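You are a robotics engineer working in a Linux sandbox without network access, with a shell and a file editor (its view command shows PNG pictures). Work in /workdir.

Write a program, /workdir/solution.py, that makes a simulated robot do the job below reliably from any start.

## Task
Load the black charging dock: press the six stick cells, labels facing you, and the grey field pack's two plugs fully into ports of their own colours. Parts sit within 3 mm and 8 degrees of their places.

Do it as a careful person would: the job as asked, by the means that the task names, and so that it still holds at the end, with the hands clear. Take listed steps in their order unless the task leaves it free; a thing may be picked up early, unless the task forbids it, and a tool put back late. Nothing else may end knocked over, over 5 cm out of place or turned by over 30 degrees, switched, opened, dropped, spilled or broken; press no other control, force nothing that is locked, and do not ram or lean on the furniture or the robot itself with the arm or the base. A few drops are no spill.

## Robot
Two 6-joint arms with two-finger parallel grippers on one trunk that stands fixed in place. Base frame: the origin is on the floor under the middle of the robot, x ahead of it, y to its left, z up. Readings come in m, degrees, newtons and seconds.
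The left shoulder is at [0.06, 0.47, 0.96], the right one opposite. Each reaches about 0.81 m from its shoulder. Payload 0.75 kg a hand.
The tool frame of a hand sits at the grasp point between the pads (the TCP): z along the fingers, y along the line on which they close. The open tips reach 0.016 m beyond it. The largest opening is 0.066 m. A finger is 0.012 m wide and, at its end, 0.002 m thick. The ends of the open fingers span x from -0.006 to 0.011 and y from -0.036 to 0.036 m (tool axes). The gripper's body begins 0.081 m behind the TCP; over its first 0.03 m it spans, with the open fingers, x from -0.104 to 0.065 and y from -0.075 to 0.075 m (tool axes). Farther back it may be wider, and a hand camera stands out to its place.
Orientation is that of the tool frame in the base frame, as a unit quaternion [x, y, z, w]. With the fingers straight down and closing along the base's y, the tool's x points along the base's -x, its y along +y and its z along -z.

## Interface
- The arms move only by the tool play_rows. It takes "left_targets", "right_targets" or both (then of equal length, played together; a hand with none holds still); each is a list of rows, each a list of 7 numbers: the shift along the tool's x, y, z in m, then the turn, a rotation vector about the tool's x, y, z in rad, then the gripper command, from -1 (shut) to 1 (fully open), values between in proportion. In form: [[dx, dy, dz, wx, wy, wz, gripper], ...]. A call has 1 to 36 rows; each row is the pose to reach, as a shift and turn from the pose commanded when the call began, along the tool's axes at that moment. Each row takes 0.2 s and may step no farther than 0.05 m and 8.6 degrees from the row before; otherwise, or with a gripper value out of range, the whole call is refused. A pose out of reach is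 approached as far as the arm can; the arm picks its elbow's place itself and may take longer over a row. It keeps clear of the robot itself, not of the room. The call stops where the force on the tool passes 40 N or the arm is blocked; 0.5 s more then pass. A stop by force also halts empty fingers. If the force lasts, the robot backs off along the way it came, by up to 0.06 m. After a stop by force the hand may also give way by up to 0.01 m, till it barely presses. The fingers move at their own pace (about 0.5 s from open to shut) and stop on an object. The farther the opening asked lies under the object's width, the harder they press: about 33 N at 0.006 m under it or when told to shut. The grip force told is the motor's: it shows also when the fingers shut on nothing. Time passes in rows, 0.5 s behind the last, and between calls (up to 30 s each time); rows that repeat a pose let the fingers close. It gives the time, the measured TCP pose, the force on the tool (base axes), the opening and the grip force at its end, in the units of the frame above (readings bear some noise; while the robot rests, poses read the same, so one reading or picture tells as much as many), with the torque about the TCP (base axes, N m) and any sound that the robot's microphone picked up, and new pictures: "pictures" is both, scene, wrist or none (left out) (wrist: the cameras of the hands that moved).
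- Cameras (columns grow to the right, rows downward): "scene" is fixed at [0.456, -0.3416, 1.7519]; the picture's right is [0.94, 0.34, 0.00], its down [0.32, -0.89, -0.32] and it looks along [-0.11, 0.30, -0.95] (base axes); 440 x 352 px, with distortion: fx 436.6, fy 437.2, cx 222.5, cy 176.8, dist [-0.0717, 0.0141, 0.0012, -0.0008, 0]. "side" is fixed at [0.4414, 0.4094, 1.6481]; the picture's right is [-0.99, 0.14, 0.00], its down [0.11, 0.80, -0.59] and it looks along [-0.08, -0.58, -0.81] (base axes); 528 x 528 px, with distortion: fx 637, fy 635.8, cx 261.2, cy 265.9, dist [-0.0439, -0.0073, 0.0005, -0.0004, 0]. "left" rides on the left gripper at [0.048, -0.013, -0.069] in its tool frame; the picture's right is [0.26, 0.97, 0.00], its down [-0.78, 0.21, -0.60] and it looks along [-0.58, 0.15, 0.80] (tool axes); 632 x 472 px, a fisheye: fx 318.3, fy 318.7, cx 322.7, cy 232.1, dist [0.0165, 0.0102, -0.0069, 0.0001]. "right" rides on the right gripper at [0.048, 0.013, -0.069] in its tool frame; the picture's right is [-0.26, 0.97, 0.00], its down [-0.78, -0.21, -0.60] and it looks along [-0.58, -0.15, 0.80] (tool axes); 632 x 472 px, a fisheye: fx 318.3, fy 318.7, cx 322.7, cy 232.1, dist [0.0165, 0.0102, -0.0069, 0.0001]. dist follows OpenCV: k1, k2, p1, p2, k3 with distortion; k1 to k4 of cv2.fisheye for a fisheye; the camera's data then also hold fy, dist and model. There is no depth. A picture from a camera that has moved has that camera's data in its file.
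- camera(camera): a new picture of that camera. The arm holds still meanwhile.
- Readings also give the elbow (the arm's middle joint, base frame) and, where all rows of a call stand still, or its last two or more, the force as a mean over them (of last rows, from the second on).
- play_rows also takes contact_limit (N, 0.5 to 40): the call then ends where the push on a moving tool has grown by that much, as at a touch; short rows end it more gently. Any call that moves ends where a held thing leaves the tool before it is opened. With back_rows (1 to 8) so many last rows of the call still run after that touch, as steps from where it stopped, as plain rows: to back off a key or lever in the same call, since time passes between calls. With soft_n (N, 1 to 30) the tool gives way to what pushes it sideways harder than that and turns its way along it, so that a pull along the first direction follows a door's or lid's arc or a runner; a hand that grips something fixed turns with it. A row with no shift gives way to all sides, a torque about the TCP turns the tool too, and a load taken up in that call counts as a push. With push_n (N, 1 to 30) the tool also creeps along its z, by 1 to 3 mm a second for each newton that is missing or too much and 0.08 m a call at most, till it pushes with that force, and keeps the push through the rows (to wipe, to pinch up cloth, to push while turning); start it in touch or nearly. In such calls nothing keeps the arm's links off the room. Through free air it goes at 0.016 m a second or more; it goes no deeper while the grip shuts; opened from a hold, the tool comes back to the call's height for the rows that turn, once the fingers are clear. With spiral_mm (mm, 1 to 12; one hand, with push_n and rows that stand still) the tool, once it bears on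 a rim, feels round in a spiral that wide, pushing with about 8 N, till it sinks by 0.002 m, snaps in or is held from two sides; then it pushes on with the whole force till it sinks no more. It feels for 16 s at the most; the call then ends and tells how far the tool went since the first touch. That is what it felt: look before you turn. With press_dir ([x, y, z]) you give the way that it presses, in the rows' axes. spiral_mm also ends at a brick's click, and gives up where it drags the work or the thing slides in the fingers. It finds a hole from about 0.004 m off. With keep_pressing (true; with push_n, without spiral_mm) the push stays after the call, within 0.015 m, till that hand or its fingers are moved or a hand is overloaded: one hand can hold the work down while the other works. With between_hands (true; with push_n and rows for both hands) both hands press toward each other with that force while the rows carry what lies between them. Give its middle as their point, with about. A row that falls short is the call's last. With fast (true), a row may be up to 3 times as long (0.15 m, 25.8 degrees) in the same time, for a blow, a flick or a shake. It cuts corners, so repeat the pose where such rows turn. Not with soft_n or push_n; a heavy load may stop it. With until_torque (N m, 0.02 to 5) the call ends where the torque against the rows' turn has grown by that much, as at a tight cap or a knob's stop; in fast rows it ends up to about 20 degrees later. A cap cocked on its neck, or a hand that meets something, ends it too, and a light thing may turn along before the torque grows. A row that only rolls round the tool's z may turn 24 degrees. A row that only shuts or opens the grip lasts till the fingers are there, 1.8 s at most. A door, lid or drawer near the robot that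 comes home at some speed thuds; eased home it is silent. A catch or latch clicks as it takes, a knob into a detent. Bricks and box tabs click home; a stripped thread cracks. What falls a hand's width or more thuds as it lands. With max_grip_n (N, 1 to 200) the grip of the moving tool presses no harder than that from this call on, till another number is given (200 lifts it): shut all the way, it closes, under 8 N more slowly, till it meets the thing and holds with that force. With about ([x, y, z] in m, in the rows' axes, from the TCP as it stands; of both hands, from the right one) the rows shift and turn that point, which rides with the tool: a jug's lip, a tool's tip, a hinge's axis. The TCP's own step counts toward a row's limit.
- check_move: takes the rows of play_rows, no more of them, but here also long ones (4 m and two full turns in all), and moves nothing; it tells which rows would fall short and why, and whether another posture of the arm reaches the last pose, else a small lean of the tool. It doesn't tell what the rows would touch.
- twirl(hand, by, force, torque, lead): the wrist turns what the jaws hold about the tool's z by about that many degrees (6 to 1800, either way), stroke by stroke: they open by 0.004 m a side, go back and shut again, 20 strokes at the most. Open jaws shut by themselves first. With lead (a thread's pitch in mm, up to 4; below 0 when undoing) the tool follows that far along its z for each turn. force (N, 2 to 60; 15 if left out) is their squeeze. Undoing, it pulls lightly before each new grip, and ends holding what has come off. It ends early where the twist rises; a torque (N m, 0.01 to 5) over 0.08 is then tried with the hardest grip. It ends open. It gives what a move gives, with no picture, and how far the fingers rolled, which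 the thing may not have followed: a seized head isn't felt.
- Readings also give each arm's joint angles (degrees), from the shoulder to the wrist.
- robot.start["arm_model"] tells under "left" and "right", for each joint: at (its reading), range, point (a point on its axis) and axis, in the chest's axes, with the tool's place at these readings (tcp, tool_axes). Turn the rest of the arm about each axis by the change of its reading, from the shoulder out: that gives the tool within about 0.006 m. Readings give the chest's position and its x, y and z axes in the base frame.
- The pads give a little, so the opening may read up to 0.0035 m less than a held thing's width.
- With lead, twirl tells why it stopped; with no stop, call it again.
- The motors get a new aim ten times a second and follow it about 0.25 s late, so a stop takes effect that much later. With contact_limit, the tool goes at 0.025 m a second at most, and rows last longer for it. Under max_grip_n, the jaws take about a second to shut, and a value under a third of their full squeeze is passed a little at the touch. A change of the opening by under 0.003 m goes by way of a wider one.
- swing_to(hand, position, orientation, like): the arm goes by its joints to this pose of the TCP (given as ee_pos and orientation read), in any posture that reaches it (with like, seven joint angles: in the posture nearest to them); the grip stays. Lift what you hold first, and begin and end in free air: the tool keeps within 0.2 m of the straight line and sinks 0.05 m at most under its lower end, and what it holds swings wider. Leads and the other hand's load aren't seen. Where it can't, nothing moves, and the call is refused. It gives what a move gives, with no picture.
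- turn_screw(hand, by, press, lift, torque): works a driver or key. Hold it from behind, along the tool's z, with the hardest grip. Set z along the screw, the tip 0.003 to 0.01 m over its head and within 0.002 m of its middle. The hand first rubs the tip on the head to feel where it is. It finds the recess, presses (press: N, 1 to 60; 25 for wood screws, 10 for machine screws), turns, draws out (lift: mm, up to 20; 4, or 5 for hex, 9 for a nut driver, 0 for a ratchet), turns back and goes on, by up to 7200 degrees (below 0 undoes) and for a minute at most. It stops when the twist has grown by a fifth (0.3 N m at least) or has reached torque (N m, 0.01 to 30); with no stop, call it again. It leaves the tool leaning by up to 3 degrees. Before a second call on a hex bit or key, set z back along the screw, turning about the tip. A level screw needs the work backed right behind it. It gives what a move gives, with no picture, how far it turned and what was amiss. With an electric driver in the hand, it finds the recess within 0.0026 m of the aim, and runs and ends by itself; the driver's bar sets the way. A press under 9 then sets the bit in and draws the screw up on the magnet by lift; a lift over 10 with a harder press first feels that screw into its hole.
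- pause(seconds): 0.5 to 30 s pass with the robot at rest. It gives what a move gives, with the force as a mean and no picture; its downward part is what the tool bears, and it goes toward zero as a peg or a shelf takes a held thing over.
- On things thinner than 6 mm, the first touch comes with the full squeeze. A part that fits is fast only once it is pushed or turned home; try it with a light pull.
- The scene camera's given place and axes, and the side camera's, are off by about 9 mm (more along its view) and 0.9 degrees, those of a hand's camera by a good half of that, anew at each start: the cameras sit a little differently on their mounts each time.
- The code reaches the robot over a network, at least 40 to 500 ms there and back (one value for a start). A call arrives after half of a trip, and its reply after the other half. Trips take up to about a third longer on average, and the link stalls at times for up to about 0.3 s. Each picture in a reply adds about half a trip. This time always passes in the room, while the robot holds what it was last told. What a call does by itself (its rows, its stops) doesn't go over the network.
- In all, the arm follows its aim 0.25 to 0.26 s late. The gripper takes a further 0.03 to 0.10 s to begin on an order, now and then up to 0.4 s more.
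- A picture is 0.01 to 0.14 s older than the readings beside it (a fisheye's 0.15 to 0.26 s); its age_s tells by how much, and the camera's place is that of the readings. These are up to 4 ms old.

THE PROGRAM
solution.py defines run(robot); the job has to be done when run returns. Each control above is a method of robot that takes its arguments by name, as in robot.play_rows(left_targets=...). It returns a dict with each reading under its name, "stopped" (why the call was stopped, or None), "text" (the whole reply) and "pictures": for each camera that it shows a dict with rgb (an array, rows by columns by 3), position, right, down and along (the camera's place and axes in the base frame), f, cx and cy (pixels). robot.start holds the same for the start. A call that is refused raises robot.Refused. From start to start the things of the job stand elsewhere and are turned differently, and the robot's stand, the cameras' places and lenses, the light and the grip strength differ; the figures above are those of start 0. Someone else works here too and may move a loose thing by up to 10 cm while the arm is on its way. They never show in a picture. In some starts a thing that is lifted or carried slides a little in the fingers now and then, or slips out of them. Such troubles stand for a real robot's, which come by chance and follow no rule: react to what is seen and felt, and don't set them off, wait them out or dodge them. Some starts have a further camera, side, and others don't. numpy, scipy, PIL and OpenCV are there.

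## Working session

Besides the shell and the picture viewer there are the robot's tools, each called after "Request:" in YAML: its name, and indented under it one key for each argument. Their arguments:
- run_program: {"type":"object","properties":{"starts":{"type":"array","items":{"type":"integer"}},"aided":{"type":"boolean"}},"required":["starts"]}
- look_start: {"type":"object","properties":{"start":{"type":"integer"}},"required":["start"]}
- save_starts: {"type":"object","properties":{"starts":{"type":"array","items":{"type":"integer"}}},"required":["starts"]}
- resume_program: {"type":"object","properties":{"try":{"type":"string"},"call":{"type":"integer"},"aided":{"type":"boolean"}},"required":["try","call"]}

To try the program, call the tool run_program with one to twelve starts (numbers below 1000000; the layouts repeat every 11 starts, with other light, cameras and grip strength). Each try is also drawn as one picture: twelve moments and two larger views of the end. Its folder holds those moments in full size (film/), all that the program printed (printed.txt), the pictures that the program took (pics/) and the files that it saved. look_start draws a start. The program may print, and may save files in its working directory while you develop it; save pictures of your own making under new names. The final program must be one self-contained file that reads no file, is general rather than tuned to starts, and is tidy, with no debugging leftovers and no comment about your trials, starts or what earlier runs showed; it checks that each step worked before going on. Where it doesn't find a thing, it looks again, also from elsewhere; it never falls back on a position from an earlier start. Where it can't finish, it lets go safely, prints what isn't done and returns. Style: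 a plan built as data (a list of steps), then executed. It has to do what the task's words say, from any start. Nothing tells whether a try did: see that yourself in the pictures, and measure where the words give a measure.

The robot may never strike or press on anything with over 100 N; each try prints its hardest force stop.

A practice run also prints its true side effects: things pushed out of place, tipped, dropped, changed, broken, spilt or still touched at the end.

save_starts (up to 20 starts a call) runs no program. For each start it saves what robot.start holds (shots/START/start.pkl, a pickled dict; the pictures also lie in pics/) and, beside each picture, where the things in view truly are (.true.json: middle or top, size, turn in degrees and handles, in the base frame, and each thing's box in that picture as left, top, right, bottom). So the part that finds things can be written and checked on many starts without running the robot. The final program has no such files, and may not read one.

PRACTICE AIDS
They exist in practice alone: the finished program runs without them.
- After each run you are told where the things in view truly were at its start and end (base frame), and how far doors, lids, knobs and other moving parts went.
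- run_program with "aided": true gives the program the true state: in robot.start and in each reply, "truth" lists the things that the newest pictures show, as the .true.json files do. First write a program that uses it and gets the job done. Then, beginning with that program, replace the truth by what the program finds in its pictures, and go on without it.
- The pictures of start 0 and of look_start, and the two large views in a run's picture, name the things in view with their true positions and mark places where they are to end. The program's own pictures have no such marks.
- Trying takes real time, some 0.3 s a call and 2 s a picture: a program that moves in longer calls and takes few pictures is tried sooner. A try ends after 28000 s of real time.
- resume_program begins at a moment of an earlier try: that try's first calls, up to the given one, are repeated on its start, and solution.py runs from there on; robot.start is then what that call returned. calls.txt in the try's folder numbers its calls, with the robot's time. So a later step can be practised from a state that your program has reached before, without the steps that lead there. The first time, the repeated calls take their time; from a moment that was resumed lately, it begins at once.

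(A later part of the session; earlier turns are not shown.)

```bash
cd /workdir; cat src/s4*.py src/s5*.py
```

```text
# ---------------------------------------------------------------- what is known of the bench

OVER_LEADS = 105        # a tool this high passes over the plugs' leads


class Part:
    """A cell or a plug.  Held, grasp is its pose in the hand camera's frame; else pose is its place."""

    def __init__(self, kind, pose=None, site=None, turn=0):
        self.kind, self.pose, self.site, self.turn, self.grasp = kind, pose, site, turn, None
        self.name = kind + (' cell' if kind in HUE else ' plug')
        self.last_seen, self.failures, self.lead, self.drawn = None, [], np.zeros((0, 3)), 0
        self.back_off = 30 if kind in HUE else 70       # a hand comes and goes along its fingers from so far
        self.edges, self.box, self.pinches, self.probes = SHAPES[kind]

    def lose(self, near):
        self.pose, self.site, self.grasp, self.last_seen = None, None, None, near

    def racked(self):
        return self.site is not None and self.site.on == 'rack'

    def docked(self):
        return self.site is not None and self.site.on == 'dock'


class Bench:
    """The two hands, the dock, the rack and the loose parts."""

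    DOCK_EDGES, RACK_EDGES = dock_edges(), rack_edges()
    # Beside and behind the work area other things stand, so the hands keep high there.
    UNSEEN = [block((-170, -700, 0), (600, -135, 155)), block((110, -700, 0), (600, 900, 155))]

    def __init__(self, robot):
        self.robot, self.calibration = robot, Calibration()
        self.hands = [Hand(robot, name, self.calibration) for name in ('right', 'left')]
        self.cells, self.plugs, self.sites, self.views = [], [Part('yellow'), Part('white')], list(PLUG_SITES), []
        self.rack_found, self.pack, self.busy, self.homes = False, None, None, {}

    def rack(self):
        return level(*self.calibration.state[Calibration.RACK])

    def seat(self, site, turn):
        lie = np.eye(4) if site.heading is None else spin(Z, site.heading) @ spin(Y, -90)
        return (self.rack() if site.on == 'rack' else np.eye(4)) @ shift(*site.place) @ lie @ spin(Z, turn)

    def standing(self):
        return [part for part in self.cells + self.plugs if part.pose is not None and part.grasp is None]

    def free_spots(self, part):
        """The sites and turns at which a part could be put, ports first."""
        taken = {other.site for other in self.standing() if other is not part}
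        return [(site, turn) for site in sorted(self.sites, key=lambda site: site.on)
                if part.kind in site.takes and site not in taken for turn in site.turns]

    def boxes(self, but=None):
        fixed = [DOCK, SOCKET] + [RACK.moved(self.rack())] * self.rack_found
        fixed += [] if self.pack is None else [PACK.moved(self.pack)]
        return fixed + [part.box.moved(part.pose) for part in self.standing() if part is not but]

    def ground(self):
        """The table and the keep-out zones; the table steps down before a part that lies below its top."""
        lows = [carry(part.pose, part.box.skin(30)) for part in self.cells + self.plugs if part.pose is not None]
        lows = [points for points in lows if points[:, 2].min() < -6]
        step = max((points[:, 0].mean() + 28 for points in lows), default=-900)
        depth = min((points[:, 2].min() for points in lows), default=0)
        return self.UNSEEN + [block((step, -900, -200), (900, 900, 0)), block((-900, -900, -200), (900, 900, depth))]

    def unhidden(self, view, edges, pose, boxes):
        points = carry(pose, edges[:, POINT])
        hidden = np.zeros(len(edges), bool)
        for box in boxes:
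            hidden |= box.entry(view.pose[:3, 3], points) < 1
        return edges[~hidden]

    def lock(self, hand, view):
        """Fit a hand's picture to the dock and the rack, and learn from it; False if it fails."""
        self.calibration.loosen(hand.name, np.abs(view.q - hand.looked).max())
        hand.looked = view.q
        guess = view.pose = hand.tool(view.q) @ hand.mount()

        def measure(state):
            return np.r_[untwist(inverse(guess) @ hand.tool(view.q, state) @ hand.mount(state)), state[Calibration.RACK]]

        parts = [part.box.grown(1).moved(part.pose) for part in self.standing()]
        targets = [Target(view, self.unhidden(view, self.DOCK_EDGES, np.eye(4), parts + [SOCKET.grown(-1.5)]),
                          lambda x: inverse(guess @ twist(x[:6])))]
        if self.rack_found:
            targets.append(Target(view, self.unhidden(view, self.RACK_EDGES, self.rack(), parts + [DOCK]),
                                  lambda x: inverse(guess @ twist(x[:6])) @ level(*x[6:])))
            for cell in self.cells:
                if cell.racked():
                    seat = inverse(self.rack()) @ cell.pose
                    others = [box.grown(0.5) for box in self.boxes(but=cell)]
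                    targets.append(Target(view, self.unhidden(view, cell.edges, cell.pose, others)[::2],
                                          lambda x, seat=seat: inverse(guess @ twist(x[:6])) @ level(*x[6:]) @ seat))
        mean, spread = self.calibration.expect(measure)
        result = track(targets, mean, spread)
        if np.linalg.norm(spread[3:6]) > 9 or agreement(result) < 0.6:
            _, place = find(view, dock_probes(), (0, 0, 0), (70, 70), (-24, -12, 0, 12, 24))
            fitted = guess @ twist(result.state[:6])
            rivals = [inverse(level(*place)) @ guess] + [shift(0, k * PORT_PITCH, 0) @ fitted for k in (-1, 1)]
            result = max([result] + [track(targets, mean, spread, np.r_[untwist(inverse(guess) @ pose), mean[6:]],
                                           3, 0.3 * spread) for pose in rivals], key=agreement)
        view.result, view.targets = result, targets
        if agreement(result) < 0.55:
            return False
        before = self.rack()
        self.calibration.absorb(measure, result)
        for part in self.standing():
            if part.racked():
                part.pose = self.rack() @ inverse(before) @ part.pose
        view.pose = guess @ twist(result.state[:6])
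        return True

    def fit_fingers(self, hand, views):
        """Find how the camera sits on its hand from the open fingers' outline."""
        view = copy.copy(views[0])
        view.image, view.mask = np.max([v.image for v in views], 0), view.rim

        def measure(state):
            return state[Calibration.MOUNT[hand.name]]

        target = Target(view, finger_edges(hand.width), lambda x: inverse(hand.built_camera @ twist(x)))
        result = track([target], *self.calibration.expect(measure), count=4)
        view.result, view.targets = result, [target]
        hand.finger_view = view
        if result.hits[0] < 0.45 * result.sought[0]:
            return False
        self.calibration.absorb(measure, result)
        return True

    def viewpoint(self, hand, target, heading, lean, distance):
        """A reachable tool pose that sees a point as nearly as asked, and how far off that is."""
        options = grid([0, -15, 15, -30, 30, -50, 50, -75, 75, -105, 105], [0, 10, -10, 20, -20, 30], [1, 1.1, 1.25, 1.5, 1.9, 2.4, 3])
        costs = np.abs(options[:, 0]) / 30 + np.abs(options[:, 1]) / 15 + 3 * np.log(options[:, 2])
        for cost, turn, more, farther in sorted(zip(costs, *options.T)):
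            sight = tilted(heading + turn, lean + more)
            pose = sight @ spin(Y, 12)
            pose[:3, 3] = target - distance * farther * sight[:3, 2] - pose[:3, :3] @ hand.mount()[:3, 3]
            if lean + more < 72 and pose[2, 3] > OVER_LEADS - 8 and hand.slack(pose) > 8 and self.clearance(hand, pose) > 25:
                return cost, pose
        return np.inf, None

    def clearance(self, hand, pose, opening=None, load=None, but=None):
        """The least distance from a hand at a tool pose, and from its load, to anything else."""
        points = hand_points(round(max(hand.width, hand.opening) if opening is None else opening))
        if hand.part and opening is None:
            load, but = hand.part.box.moved(hand.mount() @ hand.part.grasp), hand.part
        points = carry(pose, points if load is None else np.vstack([points, load.skin(4)]))
        return gaps(points, self.boxes(but) + self.ground()).min()

    def dip(self, pose, opening):
        """How far the fingertips would reach into the table at a tool pose."""
        return max(0, -gaps(carry(pose, hand_points(round(opening))), self.ground()[-2:]).min())

    def other_lead(self, part):
        """The points of the leads that are not this part's own."""
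        return np.vstack([plug.lead for plug in self.plugs if plug is not part])

    def route(self, hand, ends):
        """The lowest clear path between two postures; a plug is carried low and straight, to spare its lead."""
        tied, tried = hand.part in self.plugs, []

        def room(q):
            tool, free = hand.tool(q), 12
            if tied:
                lead = carry(inverse(tool), self.other_lead(hand.part))
                free = np.minimum(hand_tree(round(hand.width)).query(lead, distance_upper_bound=free)[0],
                                  hand.part.box.moved(hand.mount() @ hand.part.grasp).distance(lead)).min(initial=free)
            return np.array([self.clearance(hand, tool), free])

        wanted = np.min([(22, 10)] + [room(q) - 1.5 for q in ends], 0)
        far = np.linalg.norm((hand.tool(ends[1]) - hand.tool(ends[0]))[:2, 3]) > 25
        if tied:
            pairs = sorted(itertools.product((45 * far, 65, 85, 105, 125), repeat=2), key=sum)
        else:
            pairs = [(height, height) for height in ((65 * far, 90) if hand.part else (OVER_LEADS * far, 120)) + (135, 160, 190, 225, 270)]
        for pair in pairs:
            first, last = map(hand.raised, ends, pair)
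            path = np.linspace(first, last, int(np.abs(last - first).max() / 0.05) + 2)
            if tied and min(map(hand.linkage.slack, hand.straightened(path))) > 2:
                path = hand.straightened(path)
            lack = max(np.maximum(wanted - room(q), 0) @ (5, 1) for q in path)
            tried.append((lack and lack + sum(pair) / 50, path if tied else path[[0, -1]]))
            if not lack:
                break
        return min(tried, key=lambda option: option[0])[1]

    def travel(self, hand, pose):
        """Lift by the shoulder as far as needed, move over and come down to a pose."""
        if self.busy not in (None, hand):
            self.park(self.busy)
        self.busy, goal = hand, hand.joints(pose)
        first, *between, last = self.route(hand, (hand.q, goal))
        if not hand.in_step:
            hand.go([hand.raised(first, 110 if hand.part in self.plugs else 170)])
            hand.swing(hand.q - hand.SAG)
        above = hand.raised(last, pose[2, 3] + 8)
        if not hand.go([first, first, *between, above, above, goal]):
            raise Setback(f'the {hand.name} arm was stopped: {hand.reply["stopped"]}')

    def park(self, hand):
        side = np.sign(hand.linkage.shoulder[1])
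        rest = shift(*hand.linkage.shoulder + (215, -50 * side, 190)) @ tilted(0, 0)
        rest = inverse(level(*self.calibration.state[Calibration.BENCH])) @ rest
        if np.linalg.norm((rest - hand.tool())[:3, 3]) > 50:
            self.travel(hand, rest)
        self.busy = None

    def look(self, hand):
        """Take a picture with a hand's camera, follow its load and lock on to the bench."""
        view = hand.picture()
        hand.cover_fingers(view)
        view.holds = bool(hand.part) and self.follow_load(hand, view)
        view.locked = self.lock(hand, view)
        return view

    def follow_load(self, hand, view):
        """Find how the held part lies in the fingers; it may have slid or swung between them."""
        part, pinch = hand.part, inverse(hand.mount()) @ shift(*hand.pad)
        grasp = hand.squared(part.grasp)
        others = [other.box.grown(1.5).moved(other.pose) for other in self.standing()]
        target = Target(view, self.unhidden(view, part.edges, hand.load(), others),
                        lambda x: pinch @ twist(x) @ inverse(pinch) @ grasp)
        result = track([target], np.zeros(6), np.diag([0.015, 0.035, 0.015, 0.9, 0.4, 0.9]), count=2)
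        if agreement(result) < 0.62:
            slid = max((track([target], np.array([0, swing, 0, 0, 0, 0]), np.diag([0.03, 0.15, 0.03, 4, 0.6, 4]))
                        for swing in np.radians([0, -20, 20, -40, 40])), key=lambda found: found.hits[0])
            result = slid if slid.hits[0] > 1.25 * result.hits[0] + 3 and agreement(slid) > 0.55 else result
        view.load = (part.edges, target.place(result.state), result, view.mask.copy())
        found = agreement(result) > (0.4 if part in self.cells else 0.22) and hand.holds()
        if found:
            part.grasp = target.place(result.state)
        view.cover(carry(part.grasp, part.box.skin(12)))
        return found

    def refit(self, part, views, pose, spread, count=2, pivot=15):
        """Fit a standing part near a pose: the pose found and the share of its edges that agree."""
        boxes = [box.grown(0.3) for box in self.boxes(but=part)]
        middle = shift(0, 0, pivot)
        aim_error = 0.003 if len(views) > 1 else 1e-5
        targets = [Target(view, self.unhidden(view, part.edges, pose, boxes),
                          lambda x, k=k, seen=inverse(view.pose) @ pose @ middle:
                          twist((*x[6 + 2 * k:8 + 2 * k], 0, 0, 0, 0)) @ seen @ twist(x[:6]) @ inverse(middle))
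                   for k, view in enumerate(views)]
        spread = np.diag(np.r_[spread, [aim_error] * 2 * len(views)])
        result = track(targets, np.zeros(len(spread)), spread, count=count, roam=spread[:, :6])
        self.last = targets, result
        return pose @ middle @ twist(result.state[:6]) @ inverse(middle), agreement(result)


# ---------------------------------------------------------------- survey

BENCH_REGION = (500, -50, 870), (250, 400)      # middle and half size of where the dock is sought
SURVEY_SIGHTS = [((-50, 90, 0), 0, 15, 290), ((-90, 170, 20), -10, 40, 240),
                 ((-100, 60, 20), 35, 45, 220), ((-100, 110, 20), -35, 45, 220)]


def find_dock(bench):
    """Seek the dock with the room's cameras, then with the hands' cameras."""
    def views():
        for camera in bench.robot.start['pictures']:
            if camera not in ('left', 'right'):
                yield View(bench.robot.camera(camera=camera)['pictures'][camera])
        for hand, y in itertools.product(bench.hands, (200, 50)):
            side = np.sign(hand.linkage.shoulder[1])
            hand.go([hand.linkage.joints(shift(400, side * y, 1150) @ tilted(0, 10))])
            yield View(bench.robot.camera(camera=hand.name)['pictures'][hand.name])
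            bench.park(hand)

    bench.calibration.state[Calibration.BENCH] = *BENCH_REGION[0], 0
    for hand in bench.hands:
        hand.go([hand.raised(hand.q, 260)])
        bench.park(hand)
    for view in views():
        score, place = find(view, dock_probes(), *BENCH_REGION, [0])
        if score > 0.6:
            bench.calibration.state[Calibration.BENCH] = place
            return
    raise Setback('the dock was not found')


def find_rack(bench, views):
    finds = [find(view.without([DOCK]), rack_probes(), (-100, 0, 0), (180, 250), [0], 2.0) for view in views]
    score, place = max(finds, key=lambda found: found[0])
    if score > 0.6:
        bench.calibration.state[Calibration.RACK], bench.rack_found = place, True


def survey(bench, hand):
    """Look at the bench from several sides to calibrate a hand."""
    views = []
    for target, heading, lean, distance in SURVEY_SIGHTS:
        _, pose = bench.viewpoint(hand, np.array(target), heading, lean, distance)
        if pose is not None:
            bench.travel(hand, pose)
            views.append(hand.picture())
    print('fingers', bench.fit_fingers(hand, views), bench.calibration.state[Calibration.MOUNT[hand.name]])
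    locked = []
    for view in views:
        hand.cover_fingers(view)
        if bench.lock(hand, view):
            locked.append(view)
    if not bench.rack_found:
        find_rack(bench, locked)
        for view in locked:
            bench.lock(hand, view)
    bench.views += locked


def chroma(colours, colour):
    return colours @ HUE[colour] / (colours[..., 3] + 12)


def read_ports(bench):
    """List the dock's cell ports by the colours of their pads."""
    for i in range(6):
        points = grid((-5.5, 5.5), i * PORT_PITCH + np.arange(-6, 7, 3), [DECK])
        colours = np.vstack([sample(view.image, view.project(points)[view.shows(view.project(points))])
                             for view in bench.views])
        colour = max(HUE, key=lambda name: np.median(chroma(colours, name)))
        bench.sites.append(Site(f'the {colour} port {i + 1}', 'dock', (0, i * PORT_PITCH, DECK - 6.4), (colour,), (0,), 6.4, 6.4))


def read_cell(bench, views, seat):
    """The colour and turn of a cell at a seat, and how clearly they beat the next best."""
    blinds = [block((-6, -6, 0), (6, 6, 68)).moved(bench.rack() @ shift(0, i * SLOT_PITCH, SLOT_FLOOR)) for i in range(6)]
    blinds = [box for box in blinds + bench.boxes() if box.distance(carry(seat, [(0, 0, 40)]))[0] > 5]
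    scores, total = dict.fromkeys(itertools.product(HUE, (0, 90, 180, 270)), 0.0), 1.0
    for view in views:
        eye = view.pose[:3, 3]
        across = unit(np.cross(seat[:3, 3] - eye, Z))
        points = seat[:3, 3] + grid(np.arange(-7, 7.1), np.arange(22, 67, 2)) @ np.array([across, Z])
        free = view.shows(view.project(points))
        for box in blinds:
            free &= np.isinf(box.entry(eye, points)) if box.high[2] > 60 else box.entry(eye, points) > 1
        if free.sum() < 60:
            continue
        points, weight = points[free], min(1.0, (150 / np.linalg.norm(eye - seat[:3, 3])) ** 2)
        colours = sample(view.image, view.project(points))
        total += weight * len(points)
        for colour, turn in scores:
            pose = seat @ spin(Z, turn)
            share = CELL.grown(-0.3).moved(pose).entry(eye, points)
            x, y, z = carry(inverse(pose), eye + np.minimum(share, 2)[:, None] * (points - eye)).T
            plain = np.isfinite(share) & ~((x < -2.9) & (np.abs(y) < 4.5) & (z > 29.6) & (z < 61.5))
            strength = chroma(colours, colour)
            middle = max(0.55 * np.percentile(strength, 90), 0.25)
            scores[colour, turn] += weight * np.clip(3 * (strength[plain] / middle - 1), -1, 1).sum()
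    (colour, turn), second = sorted(scores, key=scores.get, reverse=True)[:2]
    print('    cell', colour, turn, round(scores[colour, turn] / total, 3), second, round(scores[second] / total, 3), int(total))
    return colour, turn, (scores[colour, turn] - scores[second]) / total


def read_rack(bench):
    """List the cells in the rack, taking closer looks where a label is in doubt."""
    for i in range(6):
        place = (0, i * SLOT_PITCH, SLOT_FLOOR)
        for heading in (40, -40, 0, None):
            seat = bench.rack() @ shift(*place)
            colour, turn, margin = read_cell(bench, bench.views, seat)
            if margin > 0.035 or heading is None:
                break
            view = glance(bench, carry(seat, (0, 0, 45)), heading, 50, 150)
            bench.views += [view] if view and view.locked else []
        site = Site(f'slot {i + 1}', 'rack', place, tuple(HUE), (turn % 180, turn % 180 + 180), DECK - SLOT_FLOOR, DECK - SLOT_FLOOR - 7)
        cell = Part(colour, bench.seat(site, turn), site, turn)
        _, share = bench.refit(cell, bench.views, cell.pose, (0.01, 0.01, 0.03, 0.4, 0.4, 0.4))
        print('    present', round(share, 2))
        if share > 0.4:
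            bench.sites.append(site)
            bench.cells.append(cell)
    for colour in HUE:
        missing = sum(site.takes == (colour,) for site in bench.sites) - sum(cell.kind == colour for cell in bench.cells)
        bench.cells += [Part(colour) for _ in range(missing)]
        for cell in bench.cells[len(bench.cells) - missing:]:
            cell.lose(bench.rack() @ shift(0, 80, 0))


def glance(bench, target, heading, lean, distance):
    """Look at a point with the free hand that can best do so; None if neither can."""
    offers = [(*bench.viewpoint(hand, target, heading, lean, distance), hand) for hand in bench.hands if not hand.part]
    _, pose, hand = min(offers, key=lambda offer: offer[0] + 0.7 * (offer[2] is not bench.busy))
    if pose is None:
        return None
    if hand.opening < hand.WIDEST:
        hand.go([hand.raised(hand.q, 130)])
        hand.opening = hand.WIDEST
    bench.travel(hand, pose)
    return bench.look(hand)
```

```bash
cd /workdir; cat src/s6*.py src/s7*.py
```

```text
# ---------------------------------------------------------------- finding loose things

SEARCH_SIGHTS = [(0, 20, 280), (-70, 40, 250), (60, 40, 250), (-20, 50, 280)]     # heading, lean, distance
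LEADS = {'yellow': (1.7, -LIGHT, 'dark'), 'white': (0.95, HUE['red'], 'rosy')}     # radius, tone, tint
LEAD_STEP = 1.75
FIRST_SOUGHT = (-130, 220, 0)
SEARCH_OFFSETS = [(0, 0, 10), (-80, -20, 10), (80, 20, 10), (0, 130, 10), (0, -130, 10)]


def find_pack(bench, views):
    """Fit the field pack where it last lay, or else seek it by its dark label with yellow print."""
    known = [] if bench.pack is None else [np.r_[bench.pack[:3, 3], np.radians(heading_of(bench.pack))]]
    sought = (find(view, pack_probes(), (-20, 300, 0), (150, 150), [0], 3.0, range(0, 180, 4))[1] for view in views)
    targets = [Target(view, pack_edges(), lambda x, view=view: inverse(view.pose) @ level(*x)) for view in views]
    for place in itertools.chain(known, sought):
        result = track(targets, place, np.diag([4, 4, 0.7, 0.06]))
        print('    pack', place, result.state, agreement(result))
        if agreement(result) > 0.55:
            bench.pack = level(*result.state)
            return


def lead_ends(hull):
    """The ends of a thin cloud of points, and the ways along it from there."""
    ways = np.array([hull[near].mean(0) for near in cKDTree(hull).query_ball_point(hull, 9)]) - hull
    ends = best_apart(np.linalg.norm(ways, axis=1), hull, 6, 12)
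    return np.array([hull[ends], ways[ends]])


class Hunt:
    """The search for a loose part in a few views, first by its tints and then by its edges."""

    def __init__(self, bench, part, views):
        self.bench, self.part, self.views, self.boxes = bench, part, views, bench.boxes(but=part)
        self.pivot = part.probes[0][2][0]
        known = [SOCKET.grown(1.5), block((-9, -10, DECK), (9, 190, DECK + 0.1))]
        known += [other.box.grown(1).moved(other.pose) for other in bench.standing() if other is not part]
        known += [] if bench.pack is None else [block((-17, -40, 26), (17, 40, 28)).moved(bench.pack)]
        self.layers = [(view.without(known), tints(view.image)) for view in views]
        for view, maps in self.layers:
            maps['white'] *= 1 - np.float32(0.7) * view.without(self.boxes).mask

    def unblocked(self, points):
        return [np.min([box.entry(view.pose[:3, 3], points) for box in self.boxes], 0) > 1 for view in self.views]

    def share(self, points, tint, weights):
        """A tint at points, as a mean over the views that show them."""
        total = count = 0
        for (view, maps), weight in zip(self.layers, weights):
            pixels = view.project(points)
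            shown = view.shows(pixels) * weight
            total, count = total + shown * sample(maps[tint], pixels), count + shown
        return total / np.maximum(count, 2.3)

    def rate(self, noses, axes):
        """How well the tints fit the part with its nose and axis so, up to 1; it must rest on something."""
        length, probes = self.part.box.high[2], self.part.probes
        weights = self.unblocked(noses + axes * length * 0.7)
        score = sum(weight * self.share(noses + z * axes, tint, weights) for tint, weight, zs in probes for z in zs)
        air = np.array([[end[:, 2], np.min([box.distance(end) for box in self.boxes], 0)]
                        for end in (noses + axes * z for z in (3, length / 2, length - 3))])
        return (score / sum(weight * len(zs) for _, weight, zs in probes if weight > 0)
                - (air[1:, 1].min(0) < 1) - np.clip((air.min((0, 1)) - 9) / 25, 0, 0.3))

    def guesses(self, middle, reach):
        """The likeliest poses in a region, all but their roll."""
        tint, chance = self.part.probes[0][0], np.random.default_rng(0)
        seeds = grid(*[span(c - reach, c + reach, 1.7) for c in middle[:2]], span(-20, 52, 1.7))
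        seeds = np.vstack([some[self.share(some, tint, [1] * len(self.views)) > 0.3] for some in np.array_split(seeds, 20)])
        seeds = seeds[np.min([zone.distance(seeds) for zone in self.bench.UNSEEN], 0) > 40]
        shares = self.share(seeds, tint, self.unblocked(seeds))
        top = np.clip(np.sort(shares)[-10:].min(initial=1), 0.5, 0.9)
        hulls = [seeds[shares > least * top] for least in (0.85, 0.69) if (shares > least * top).sum() > 3]
        if not hulls:
            return []
        seeds, axes, play = hulls[-1], 0 * hulls[-1] + 0.5 * Z, 1.2
        if self.pivot > self.part.box.high[2]:
            (seeds, axes), play = np.concatenate([lead_ends(hull) for hull in hulls], 1), 0.2
        picks = chance.integers(len(seeds), size=min(40000, 200 * len(seeds)))
        seeds, axes = seeds[picks], unit(axes[picks] + chance.normal(size=(len(picks), 3)))
        for scatter, count in ((1, 24), (0.5, 16), (0, 5)):
            scores = self.rate(seeds - self.pivot * axes, axes)
            kept = best_apart(scores, np.c_[seeds, 8 * axes], 5, count)
            seeds, axes = (np.repeat(rows[kept], 300 if scatter else 1, 0) for rows in (seeds, axes))
            seeds = seeds + chance.normal(0, play * scatter, seeds.shape)
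            axes = unit(axes + chance.normal(0, 0.12 * scatter, axes.shape))
        print('    axes', scores[kept], seeds[0], axes[0])
        return [frame(Rotation.align_vectors([axis], [Z])[0].as_matrix(), seed - self.pivot * axis)
                for score, seed, axis in zip(scores[kept], seeds, axes) if score > max(0.2, scores.max() - 0.25)]

    def fits(self, guess, rolls, spread, count):
        """The part fitted from several rolls: quality and pose, the best first."""
        found = []
        for roll in rolls:
            pose, share = self.bench.refit(self.part, self.views, guess @ spin(Z, roll), spread, count, self.pivot)
            found.append(((2 * share + self.rate(pose[None, :3, 3], pose[None, :3, 2])[0]) / 3, pose))
        return sorted(found, key=lambda fitted: -fitted[0])

    def best(self, middle, reach, hints=()):
        """The best fit's quality, by how much it beats the part rolled half round, and its pose."""
        if not self.views:
            return 0, 0, None
        found = [self.fits(guess, range(0, 180, 45), (0.17, 0.17, 0.2, 1.0, 1.0, 1.3), 2)[0] for guess in self.guesses(middle, reach)]
        found += [self.fits(hint, (0,), (0.17, 0.17, 0.2, 2.5, 2.5, 1.3), 3)[0] for hint in hints]
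        print('    fit', [round(float(f[0]), 2) for f in found])
        if not found:
            return 0, 0, None
        _, pose = max(found, key=lambda fitted: fitted[0])
        (quality, pose), (rival, _) = self.fits(pose, (0, 180), (0.06, 0.06, 0.1, 0.7, 0.7, 0.7), 2)
        return quality, quality - rival, pose


def trace_lead(bench, plug, views):
    """Points along a plug's lead from its top, found by keeping the curves that look most like a cord in the views."""
    radius, tone, tint = LEADS[plug.kind]
    maps = [tints(view.image)[tint] for view in views]
    boxes, chance = bench.boxes(but=plug), np.random.default_rng(0)
    curves, ways, scores = carry(plug.pose, [[(0, 0, plug.box.high[2] + 1)]]), plug.pose[None, :3, 2], np.zeros(1)
    best = 0, curves[0]
    for _ in range(55):
        picks = chance.integers(len(curves), size=3000)
        turned = unit(ways[picks] + chance.normal(0, 0.2, (len(picks), 3)))
        points = curves[picks, -1] + 2 * LEAD_STEP * turned
        total = count = 0
        for view, shade in zip(views, maps):
            pixels, eye = view.project(points), view.pose[:3, 3]
            across = view.project(points + radius * unit(np.cross(turned, points - eye))) - pixels
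            colours = sample(view.image, pixels + np.multiply.outer((0, -1, 1), across + 2.7 * unit(across)))
            ridges = (colours[0] - colours[1:]) @ tone / (colours[1:, :, 3].max(0) + 25)
            clear = view.shows(pixels) & (np.min([box.entry(eye, points) for box in boxes[:4]], 0) > 1)
            total, count = total + clear * (np.clip(ridges, 0, 0.3).mean(0) + 0.2 * sample(shade, pixels) - 0.25), count + clear
        gains = 3 * total / (count + 3) - 0.08 - 0.5 * ((turned - ways[picks]) ** 2).sum(1) - (np.abs(points[:, 2] - 36) > 58)
        kept = best_apart(scores[picks] + gains, np.c_[points, 3 * turned], 0.9, 70)
        curves = np.concatenate([curves[picks[kept]], points[kept, None]], 1)
        ways, scores = turned[kept], (scores[picks] + gains)[kept]
        best = max(best, (scores[0], curves[0]), key=lambda found: found[0])
    twice = np.repeat(best[1], 2, 0)
    return (twice[1:] + twice[:-1]) / 2


def glances(bench, target, sights):
    views = [glance(bench, target, *sight) for sight in sights]
    return [view for view in views if view]


def study(bench, part, pose):
    """Look closely at a part from its corners and from above; True once its pose is clear."""
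    middle, views, hints = np.minimum(carry(pose, (0, 0, part.box.high[2] / 2)), (np.inf, np.inf, 55)), [], [pose]
    upright = lean_of(pose) < 60
    headings = sorted((heading_of(pose) * upright + np.arange(45, 400, 90) + 180) % 360 - 180, key=lambda h: abs(h + 25))
    part.site, part.pose = None, pose
    for sights in ([(h, 45, 160) for h in sorted(headings[:3])] + [(0, 12, 190)],
                   [(headings[0] + h, 40, 165) for h in (-35, 35)],
                   [(headings[1] + h, 58, 175) for h in (-30, 25)]):
        views += glances(bench, middle, sights)
        if part in bench.plugs:
            find_pack(bench, views)
        quality, margin, pose = Hunt(bench, part, views).best(middle, 25 + part.box.high[2] / 2, hints)
        print('    study', part.name, round(quality, 2), round(margin, 2), None if pose is None else (pose[:3, 3], round(lean_of(pose)), round(heading_of(pose))))
        if quality < 0.3 or quality > 0.62 and (margin > 0.05 or part.kind == 'white'):
            break
        hints = [hints[0], pose]
    if quality < 0.52:
        part.lose(part.pose)
        return False
    part.pose = pose
    for site, turn in bench.free_spots(part):
        off = untwist(inverse(bench.seat(site, turn)) @ pose)
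        if np.linalg.norm(off[3:5]) < 2.5 and off[5] < sitting_height(site) and np.linalg.norm(off[:3]) < (0.4 if site.on == 'rack' else 0.2):
            part.site, part.turn = site, turn
    bench.views += views
    return True


def sitting_height(site):
    """How far over its seat a part may be and still count as sitting in a site."""
    return site.catch - 2.5 if site.on == 'rack' else 2.4


def seek(bench, part):
    """Find a loose part, first about where it was last seen and then farther off."""
    last_seen = part.last_seen
    if last_seen is not None and study(bench, part, last_seen):
        return
    for middle in (FIRST_SOUGHT if last_seen is None else last_seen[:3, 3] * (1, 1, 0)) + np.array(SEARCH_OFFSETS):
        views = glances(bench, middle, SEARCH_SIGHTS)
        if part in bench.plugs:
            find_pack(bench, views)
        quality, _, pose = Hunt(bench, part, views).best(middle, 170)
        print('    seek', part.name, round(quality, 2), None if pose is None else pose[:3, 3])
        if quality > 0.42 and study(bench, part, pose):
            return
    part.last_seen = last_seen
    print(f'The {part.name} was not found.')


def find_plugs(bench):
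    """Take a fresh look at the plugs that are not docked, and trace both leads."""
    bench.views = []
    for plug in bench.plugs:
        if plug.docked():
            bench.views += glances(bench, plug.pose[:3, 3] + (-20, 20, 40), [(-60, 35, 190), (0, 45, 190)])
        else:
            plug.lose(plug.last_seen if plug.pose is None else plug.pose)
            seek(bench, plug)
    for plug in bench.plugs:
        if plug.pose is not None and lean_of(plug.pose) < 20 and plug.pose[2, 3] < 5:      # here its lead lets it stand
            turns = tuple(heading_of(plug.pose) + np.arange(-60, 61, 30))
            bench.homes.setdefault(plug.kind, Site('the table', 'table', (*plug.pose[:2, 3], 2), (plug.kind,), turns))
        plug.lead = trace_lead(bench, plug, bench.views) if plug.pose is not None and bench.views else np.zeros((0, 3))
    DEV.setdefault('leads', []).append(([v.call for v in bench.views], [p.pose for p in bench.plugs], [p.lead for p in bench.plugs]))


# ---------------------------------------------------------------- planning the moves

# tool is the tool's pose in the part's frame, pad the point of the tool that meets the part's axis,
# and gap how much wider than the part the fingers come.
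Grasp = namedtuple('Grasp', 'tool pad side width cost gap', defaults=(10,))
Move = namedtuple('Move', 'part hand grasp site turn')
Pull = namedtuple('Pull', 'part hand grasp goal')       # a plug is drawn by its lead until the tool is at goal
EFFORT = {'dock': 1, 'rack': 1.8, 'table': 4}
LEAVING_GAP = 4         # how much wider than a part the fingers leave it
LEAD_REACH = 165        # how far from the pack a lead can be led out and stay slack


def grasps(part):
    for (height, depth, tilts, cost), side in itertools.product(part.pinches, (0, 90, 180, 270)):
        pad, width = np.array([3.2, 0, depth]), 2 * part.box.high[0 if side % 180 else 1]
        for tilt in tilts:
            yield Grasp(shift(0, 0, height) @ tilted(side, tilt) @ shift(*-pad), pad, side, width,
                        cost + ((tilt - 42) / 40) ** 2 + 0.15 * (side != 0))


def strain(hand, tool, back_off):
    """The cost of an arm's nearness to its limits as it comes to a tool pose and lifts from there."""
    slack = min(hand.slack(pose) for pose in (tool, tool @ shift(0, 0, -back_off), shift(0, 0, 30) @ tool))
    return np.inf if slack < 9 else (max(0, 28 - slack) / 20) ** 2


def eased(hand, tool):
    """A tool pose rolled out of the wrist's dead angle; a loose part turns along as the fingers shut."""
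    roll = np.degrees(hand.joints(tool)[5])
    return tool @ spin(Z, np.clip(roll, -165, 165) - roll)


def brushed(lead, poses, widths):
    """How nearly the hand meets each point of a lead at these tool poses and openings, from 0 to 1."""
    points = np.vstack([carry(inverse(pose), lead) for pose in poses])
    near = np.min([hand_tree(round(width)).query(points, distance_upper_bound=5)[0] for width in widths], 0)
    return np.clip(1 - near.reshape(len(poses), len(lead)).min(0) / 5, 0, 1)


def fouling(bench, plug, pose, tool, widths):
    """How much of the other lead the hand and a plug meet on their way straight up or down."""
    lead, lifts = bench.other_lead(plug), [shift(0, 0, up) for up in span(0, 60, 10)]
    near = np.min([plug.box.moved(lift @ pose).distance(lead) for lift in lifts], 0)
    return np.maximum(brushed(lead, [lift @ tool for lift in lifts], widths), np.clip(1 - near / 5, 0, 1))


def hazard(bench, part, grasp):
    """The risk that a grasp fails as before, tips a plug by its lead or hooks the other lead; 1 is much."""
    tool, opening = part.pose @ grasp.tool, grasp.width + grasp.gap
    risk = sum(0.6 * np.exp(-((untwist(inverse(failed) @ tool) / np.repeat((0.45, 30), 3)) ** 2).sum()) for failed in part.failures)
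    if part in bench.cells:
        return risk
    way = [tool @ shift(0, 0, -back) for back in span(0, part.back_off, 12)]
    way += [shift(0, 0, up) @ way[-1] for up in span(12, 72, 12)]
    own = brushed(part.lead, way, [opening]) + 0.2 * brushed(part.lead, [tool], [opening - grasp.gap / 2])
    other = np.maximum(brushed(bench.other_lead(part), way, [opening]), fouling(bench, part, part.pose, tool, (0, grasp.width, opening)))
    return risk + own @ np.exp(-np.arange(len(own)) * LEAD_STEP / 90) / (8 if part.site or lean_of(part.pose) > 35 else 3) + other.sum() / 5


class Planner:
    """Finds the cheapest moves that bring parts to their ports, by way of the rack or the table where needed."""

    def __init__(self, bench, wanted, daring=np.inf):
        self.bench, self.wanted, self.daring, self.parts = bench, wanted, daring, bench.standing()
        self.shapes = {part.kind: part for part in wanted}
        sites = bench.sites + [*TABLE_SITES, *bench.homes.values()] * any(lean_of(part.pose) > 25 for part in wanted)
        self.spots = [(site, turn, bench.seat(site, turn), self.shapes[kind].box) for site in sites
                      for kind in sorted(set(site.takes) & set(self.shapes))[:1] for turn in site.turns]
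        self.goals = range(len(self.spots))
        self.start = tuple(range(len(self.spots), len(self.spots) + len(self.parts)))
        self.spots += [(part.site, part.turn, part.pose, part.box) for part in self.parts]
        self.fixed = bench.boxes()[:-len(self.parts)] + bench.ground()
        self.grasps = {kind: list(grasps(part)) for kind, part in self.shapes.items()}
        self.room, self.stance, self.offers, self.to_go = map(
            functools.lru_cache(None), (self.room, self.stance, self.offers, self.to_go))

    def room(self, kind, spot, index, gap):
        """The cost of a grasp's nearness to fixed things and leads, and of a part at each other spot."""
        grasp, (site, _, pose, body) = self.grasps[kind][index]._replace(gap=gap), self.spots[spot]
        dip = 0 if site else self.bench.dip(pose @ grasp.tool, grasp.width + gap)
        tool, points = shift(0, 0, dip + 0.4 * (not site)) @ pose @ grasp.tool, hand_points(round(grasp.width + gap))
        points = np.vstack([carry(tool @ shift(0, 0, -back), points) for back in span(0, self.shapes[kind].back_off, 24)])
        if site and site.on == 'table':
            points = np.vstack([points, carry(pose, body.skin(5))])
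        fixed = gaps(points, self.fixed, 10).min()
        if fixed < (1.5 if site else 0.3) or dip > 4:
            return np.inf, None
        if spot in self.goals:
            risk = 0 if kind in HUE else fouling(self.bench, self.shapes[kind], pose, tool, [grasp.width + gap]).sum() / 30
        else:
            risk = hazard(self.bench, self.parts[spot - len(self.goals)], grasp)
            if risk > self.daring and not site:
                return np.inf, None
        boxes = [box.moved(place) for _, _, place, box in self.spots]
        eye, axis = carry(tool, EYE), carry(pose, np.outer((0.12, 0.3, 0.48), Z) * body.high[2])
        hiding = np.array([np.mean(box.grown(3).entry(eye, axis) < 1) for box in boxes])
        others = gaps(points, boxes, 8)
        costs = np.where(others < 1, np.inf, 0.008 * (8 - others) ** 2 + hiding * (2.5 if gap == LEAVING_GAP else 0.6))
        costs[[i == spot or site is not None and other[0] == site for i, other in enumerate(self.spots)]] = 0
        return 0.05 * max(0, 8 - fixed) + 0.3 * dip + 4 * risk, costs

    def tool(self, kind, spot, index, hand):
        site, _, pose, _ = self.spots[spot]
        tool = pose @ self.grasps[kind][index].tool
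        return tool if site else eased(hand, tool)

    def stance(self, kind, spot, index, hand):
        return strain(hand, self.tool(kind, spot, index, hand), self.shapes[kind].back_off)

    def offers(self, kind, source, goal):
        """The ways to move a part between two spots: cost, cost per occupied spot, hand and grasp."""
        found, site, (origin, _, pose, _) = [], self.spots[goal][0], self.spots[source]
        if kind not in site.takes or site == origin or origin and site.on == 'table':
            return found
        lying = lean_of(pose) > 35
        for hand, (index, grasp) in itertools.product(self.bench.hands, enumerate(self.grasps[kind])):
            cost = EFFORT[site.on] + grasp.cost + self.stance(kind, source, index, hand) + self.stance(kind, goal, index, hand)
            cost += 0.6 * (kind not in HUE and site.on == 'rack' and grasp.side % 180 > 0)
            for gap in (10,) if kind in HUE or source in self.goals else (10, 6 if lying else 24):
                if cost < np.inf and (lying or grasp.pad[2] < 12) and self.room(kind, source, index, gap)[0] < np.inf:
                    (take, near_source), (leave, near_goal) = self.room(kind, source, index, gap), self.room(kind, goal, index, LEAVING_GAP)
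                    if leave < np.inf:
                        found.append((cost + take + leave + 0.3 * (gap != 10), near_source + near_goal, hand,
                                      grasp._replace(gap=gap, tool=inverse(pose) @ self.tool(kind, source, index, hand))))
        return found

    def to_go(self, kind, spot, moves=4):
        """The least cost of docking a part from a spot if no other part were in the way."""
        site = self.spots[spot][0]
        if site and site.on == 'dock':
            return 0
        return min((offer[0] + self.to_go(kind, goal, moves - 1) for goal in self.goals if moves
                    for offer in self.offers(kind, spot, goal)), default=np.inf)

    def solve(self):
        """The moves that dock the most of the wanted parts."""
        movable = [i for i, part in enumerate(self.parts)
                   if part in self.wanted and 0 < self.to_go(part.kind, self.start[i]) < np.inf]
        order, closed, best = itertools.count(), set(), (np.inf, [])
        queue = [(0, next(order), 0, self.start, [])]
        while queue and len(closed) < 3000 and best[0]:
            _, _, cost, state, moves = heapq.heappop(queue)
            layout = frozenset(zip((part.kind for part in self.parts), state))
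            if layout in closed:
                continue
            closed.add(layout)
            open_parts = [i for i in movable if self.to_go(self.parts[i].kind, state[i])]
            best = min(best, (len(open_parts), moves), key=lambda found: found[0])
            taken = {self.spots[spot][0] for spot in state}
            for i, goal in itertools.product(open_parts, self.goals):
                part, (site, turn, _, _), rest = self.parts[i], self.spots[goal], list(state[:i] + state[i + 1:])
                ways = [(price + near[rest].sum(), hand, grasp)
                        for price, near, hand, grasp in (self.offers(part.kind, state[i], goal) if site not in taken else [])]
                price, hand, grasp = min(ways, key=lambda way: way[0], default=(np.inf, None, None))
                after = (*state[:i], goal, *state[i + 1:])
                price += cost + 0.05 * bool(moves and moves[-1].hand is not hand)
                promise = price + 1.3 * sum(self.to_go(self.parts[k].kind, after[k]) for k in movable) if hand else np.inf
                if promise < np.inf:
                    heapq.heappush(queue, (promise, next(order), price, after, moves + [Move(part, hand, grasp, site, turn)]))
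        print('plan', len(closed), round(cost, 2))
        return best[1]


def outlet(bench, plug):
    """Where a plug's lead leaves the pack."""
    if bench.pack is None:
        return plug.lead[-1] if len(plug.lead) else np.add(FIRST_SOUGHT, (65, 40, 0))
    return min(carry(bench.pack, [(0, PACK.low[1], 14), (0, PACK.high[1], 14)]), key=lambda end: end[0])


def open_place(bench, plug, now):
    """A new place on the table for a plug, with room round it and its lead drawn out clear of the other."""
    start, places = outlet(bench, plug), grid(span(-185, -110, 15), span(100, 420, 10), [10])
    other = np.vstack([bench.other_lead(plug), start])[:, :2]
    cord = np.linspace(start, places, 9)[4:, :, :2]
    room = np.min([box.distance(places) for box in bench.boxes(but=plug)], 0)
    crossing = cKDTree(other).query(cord)[0].min(0)
    bearing = np.degrees(np.arctan2(*(start - places)[:, 1::-1].T)) - (5 if plug is bench.plugs[0] else -35)
    shoulders = carry(inverse(level(*bench.calibration.state[Calibration.BENCH])), [hand.linkage.shoulder for hand in bench.hands])
    reach = cKDTree(shoulders[:, :2]).query(places[:, :2])[0]
    costs = (np.maximum(0, 45 - room) + 0.5 * np.maximum(0, reach - 510) + 0.5 * np.maximum(0, 30 - crossing) + 0.6 * np.abs(bearing)
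             + 0.5 * np.abs(np.linalg.norm(places - start, axis=1) - 125)
             + np.maximum(0, 35 - np.linalg.norm((places - now)[:, :2], axis=1)))
    return places[costs.argmin()] * (1, 1, 0)


def pulls(bench, plug, daring):
    """The ways to draw a plug out to an open place by its lead, with their costs."""
    lead, pad, start = plug.lead, np.array([3.2, 0, 8]), outlet(bench, plug)
    body = carry(plug.pose, plug.box.skin(30))
    way = open_place(bench, plug, plug.pose[:3, 3]) - (*body.mean(0)[:2], body[:, 2].min() - 2)
    for k, heading, tilt in itertools.product(range(8, min(len(lead) - 3, 60), 2), range(0, 360, 20), range(-30, 51, 20)):
        tool = shift(*lead[k]) @ tilted(heading, tilt) @ shift(*-pad)
        _, across, along = np.abs(unit(lead[k + 3] - lead[k - 3]) @ tool[:3, :3])
        if across > 0.3 or along > 0.75:
            continue
        out = lead[k] + way - start
        goal = start + out * min(1, (LEAD_REACH - k * LEAD_STEP) / np.linalg.norm(out[:2]))
        goal[2] = np.clip(lead[k, 2] + way[2], 35, 70)
        goals = [shift(*goal) @ tilted(heading + turn, tilt) @ shift(*-pad) for turn in ((0, -30, 30), (-70, -40), (70, 40))[plug.drawn % 3]]
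        strains = [(strain(hand, tool, plug.back_off) + strain(hand, end, plug.back_off) + 0.2 * (end is not goals[0]), hand, end)
                   for hand in bench.hands for end in goals]
        cost, hand, end = min(strains, key=lambda option: option[0])
        grasp = Grasp(inverse(plug.pose) @ tool, pad, 0, 2, 0, 16)
        if cost < np.inf and min(bench.clearance(hand, pose, 18) for pose in (tool, tool @ shift(0, 0, -35), end)) > 3:
            risk = hazard(bench, plug, grasp)
            if risk < daring:
                yield cost + 4 * risk + across + along + k * LEAD_STEP / 40, Pull(plug, hand, grasp, end)


def plug_move(bench, plugs):
    """The next move for the first of these plugs; if none is safe, it or the plug in its way is drawn out."""
    first, last, alone = plugs[0], plugs[-1], copy.copy(bench)
    alone.plugs = [plug if plug is first or plug.site else Part(plug.kind) for plug in bench.plugs]
    for more in (0, 1, 3):
        daring = 1 + 0.4 * first.drawn + more
        moves = Planner(bench, [first], daring).solve()
        if moves:
            return moves[:1]
        plug = last if last is not first and last.drawn < 2 and Planner(alone, [first], daring).solve() else first
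        offers = [] if plug.site else list(pulls(bench, plug, 1 + more))
        if offers:
            return [min(offers, key=lambda offer: offer[0])[1]]
    return Planner(bench, plugs).solve()[:1]
```

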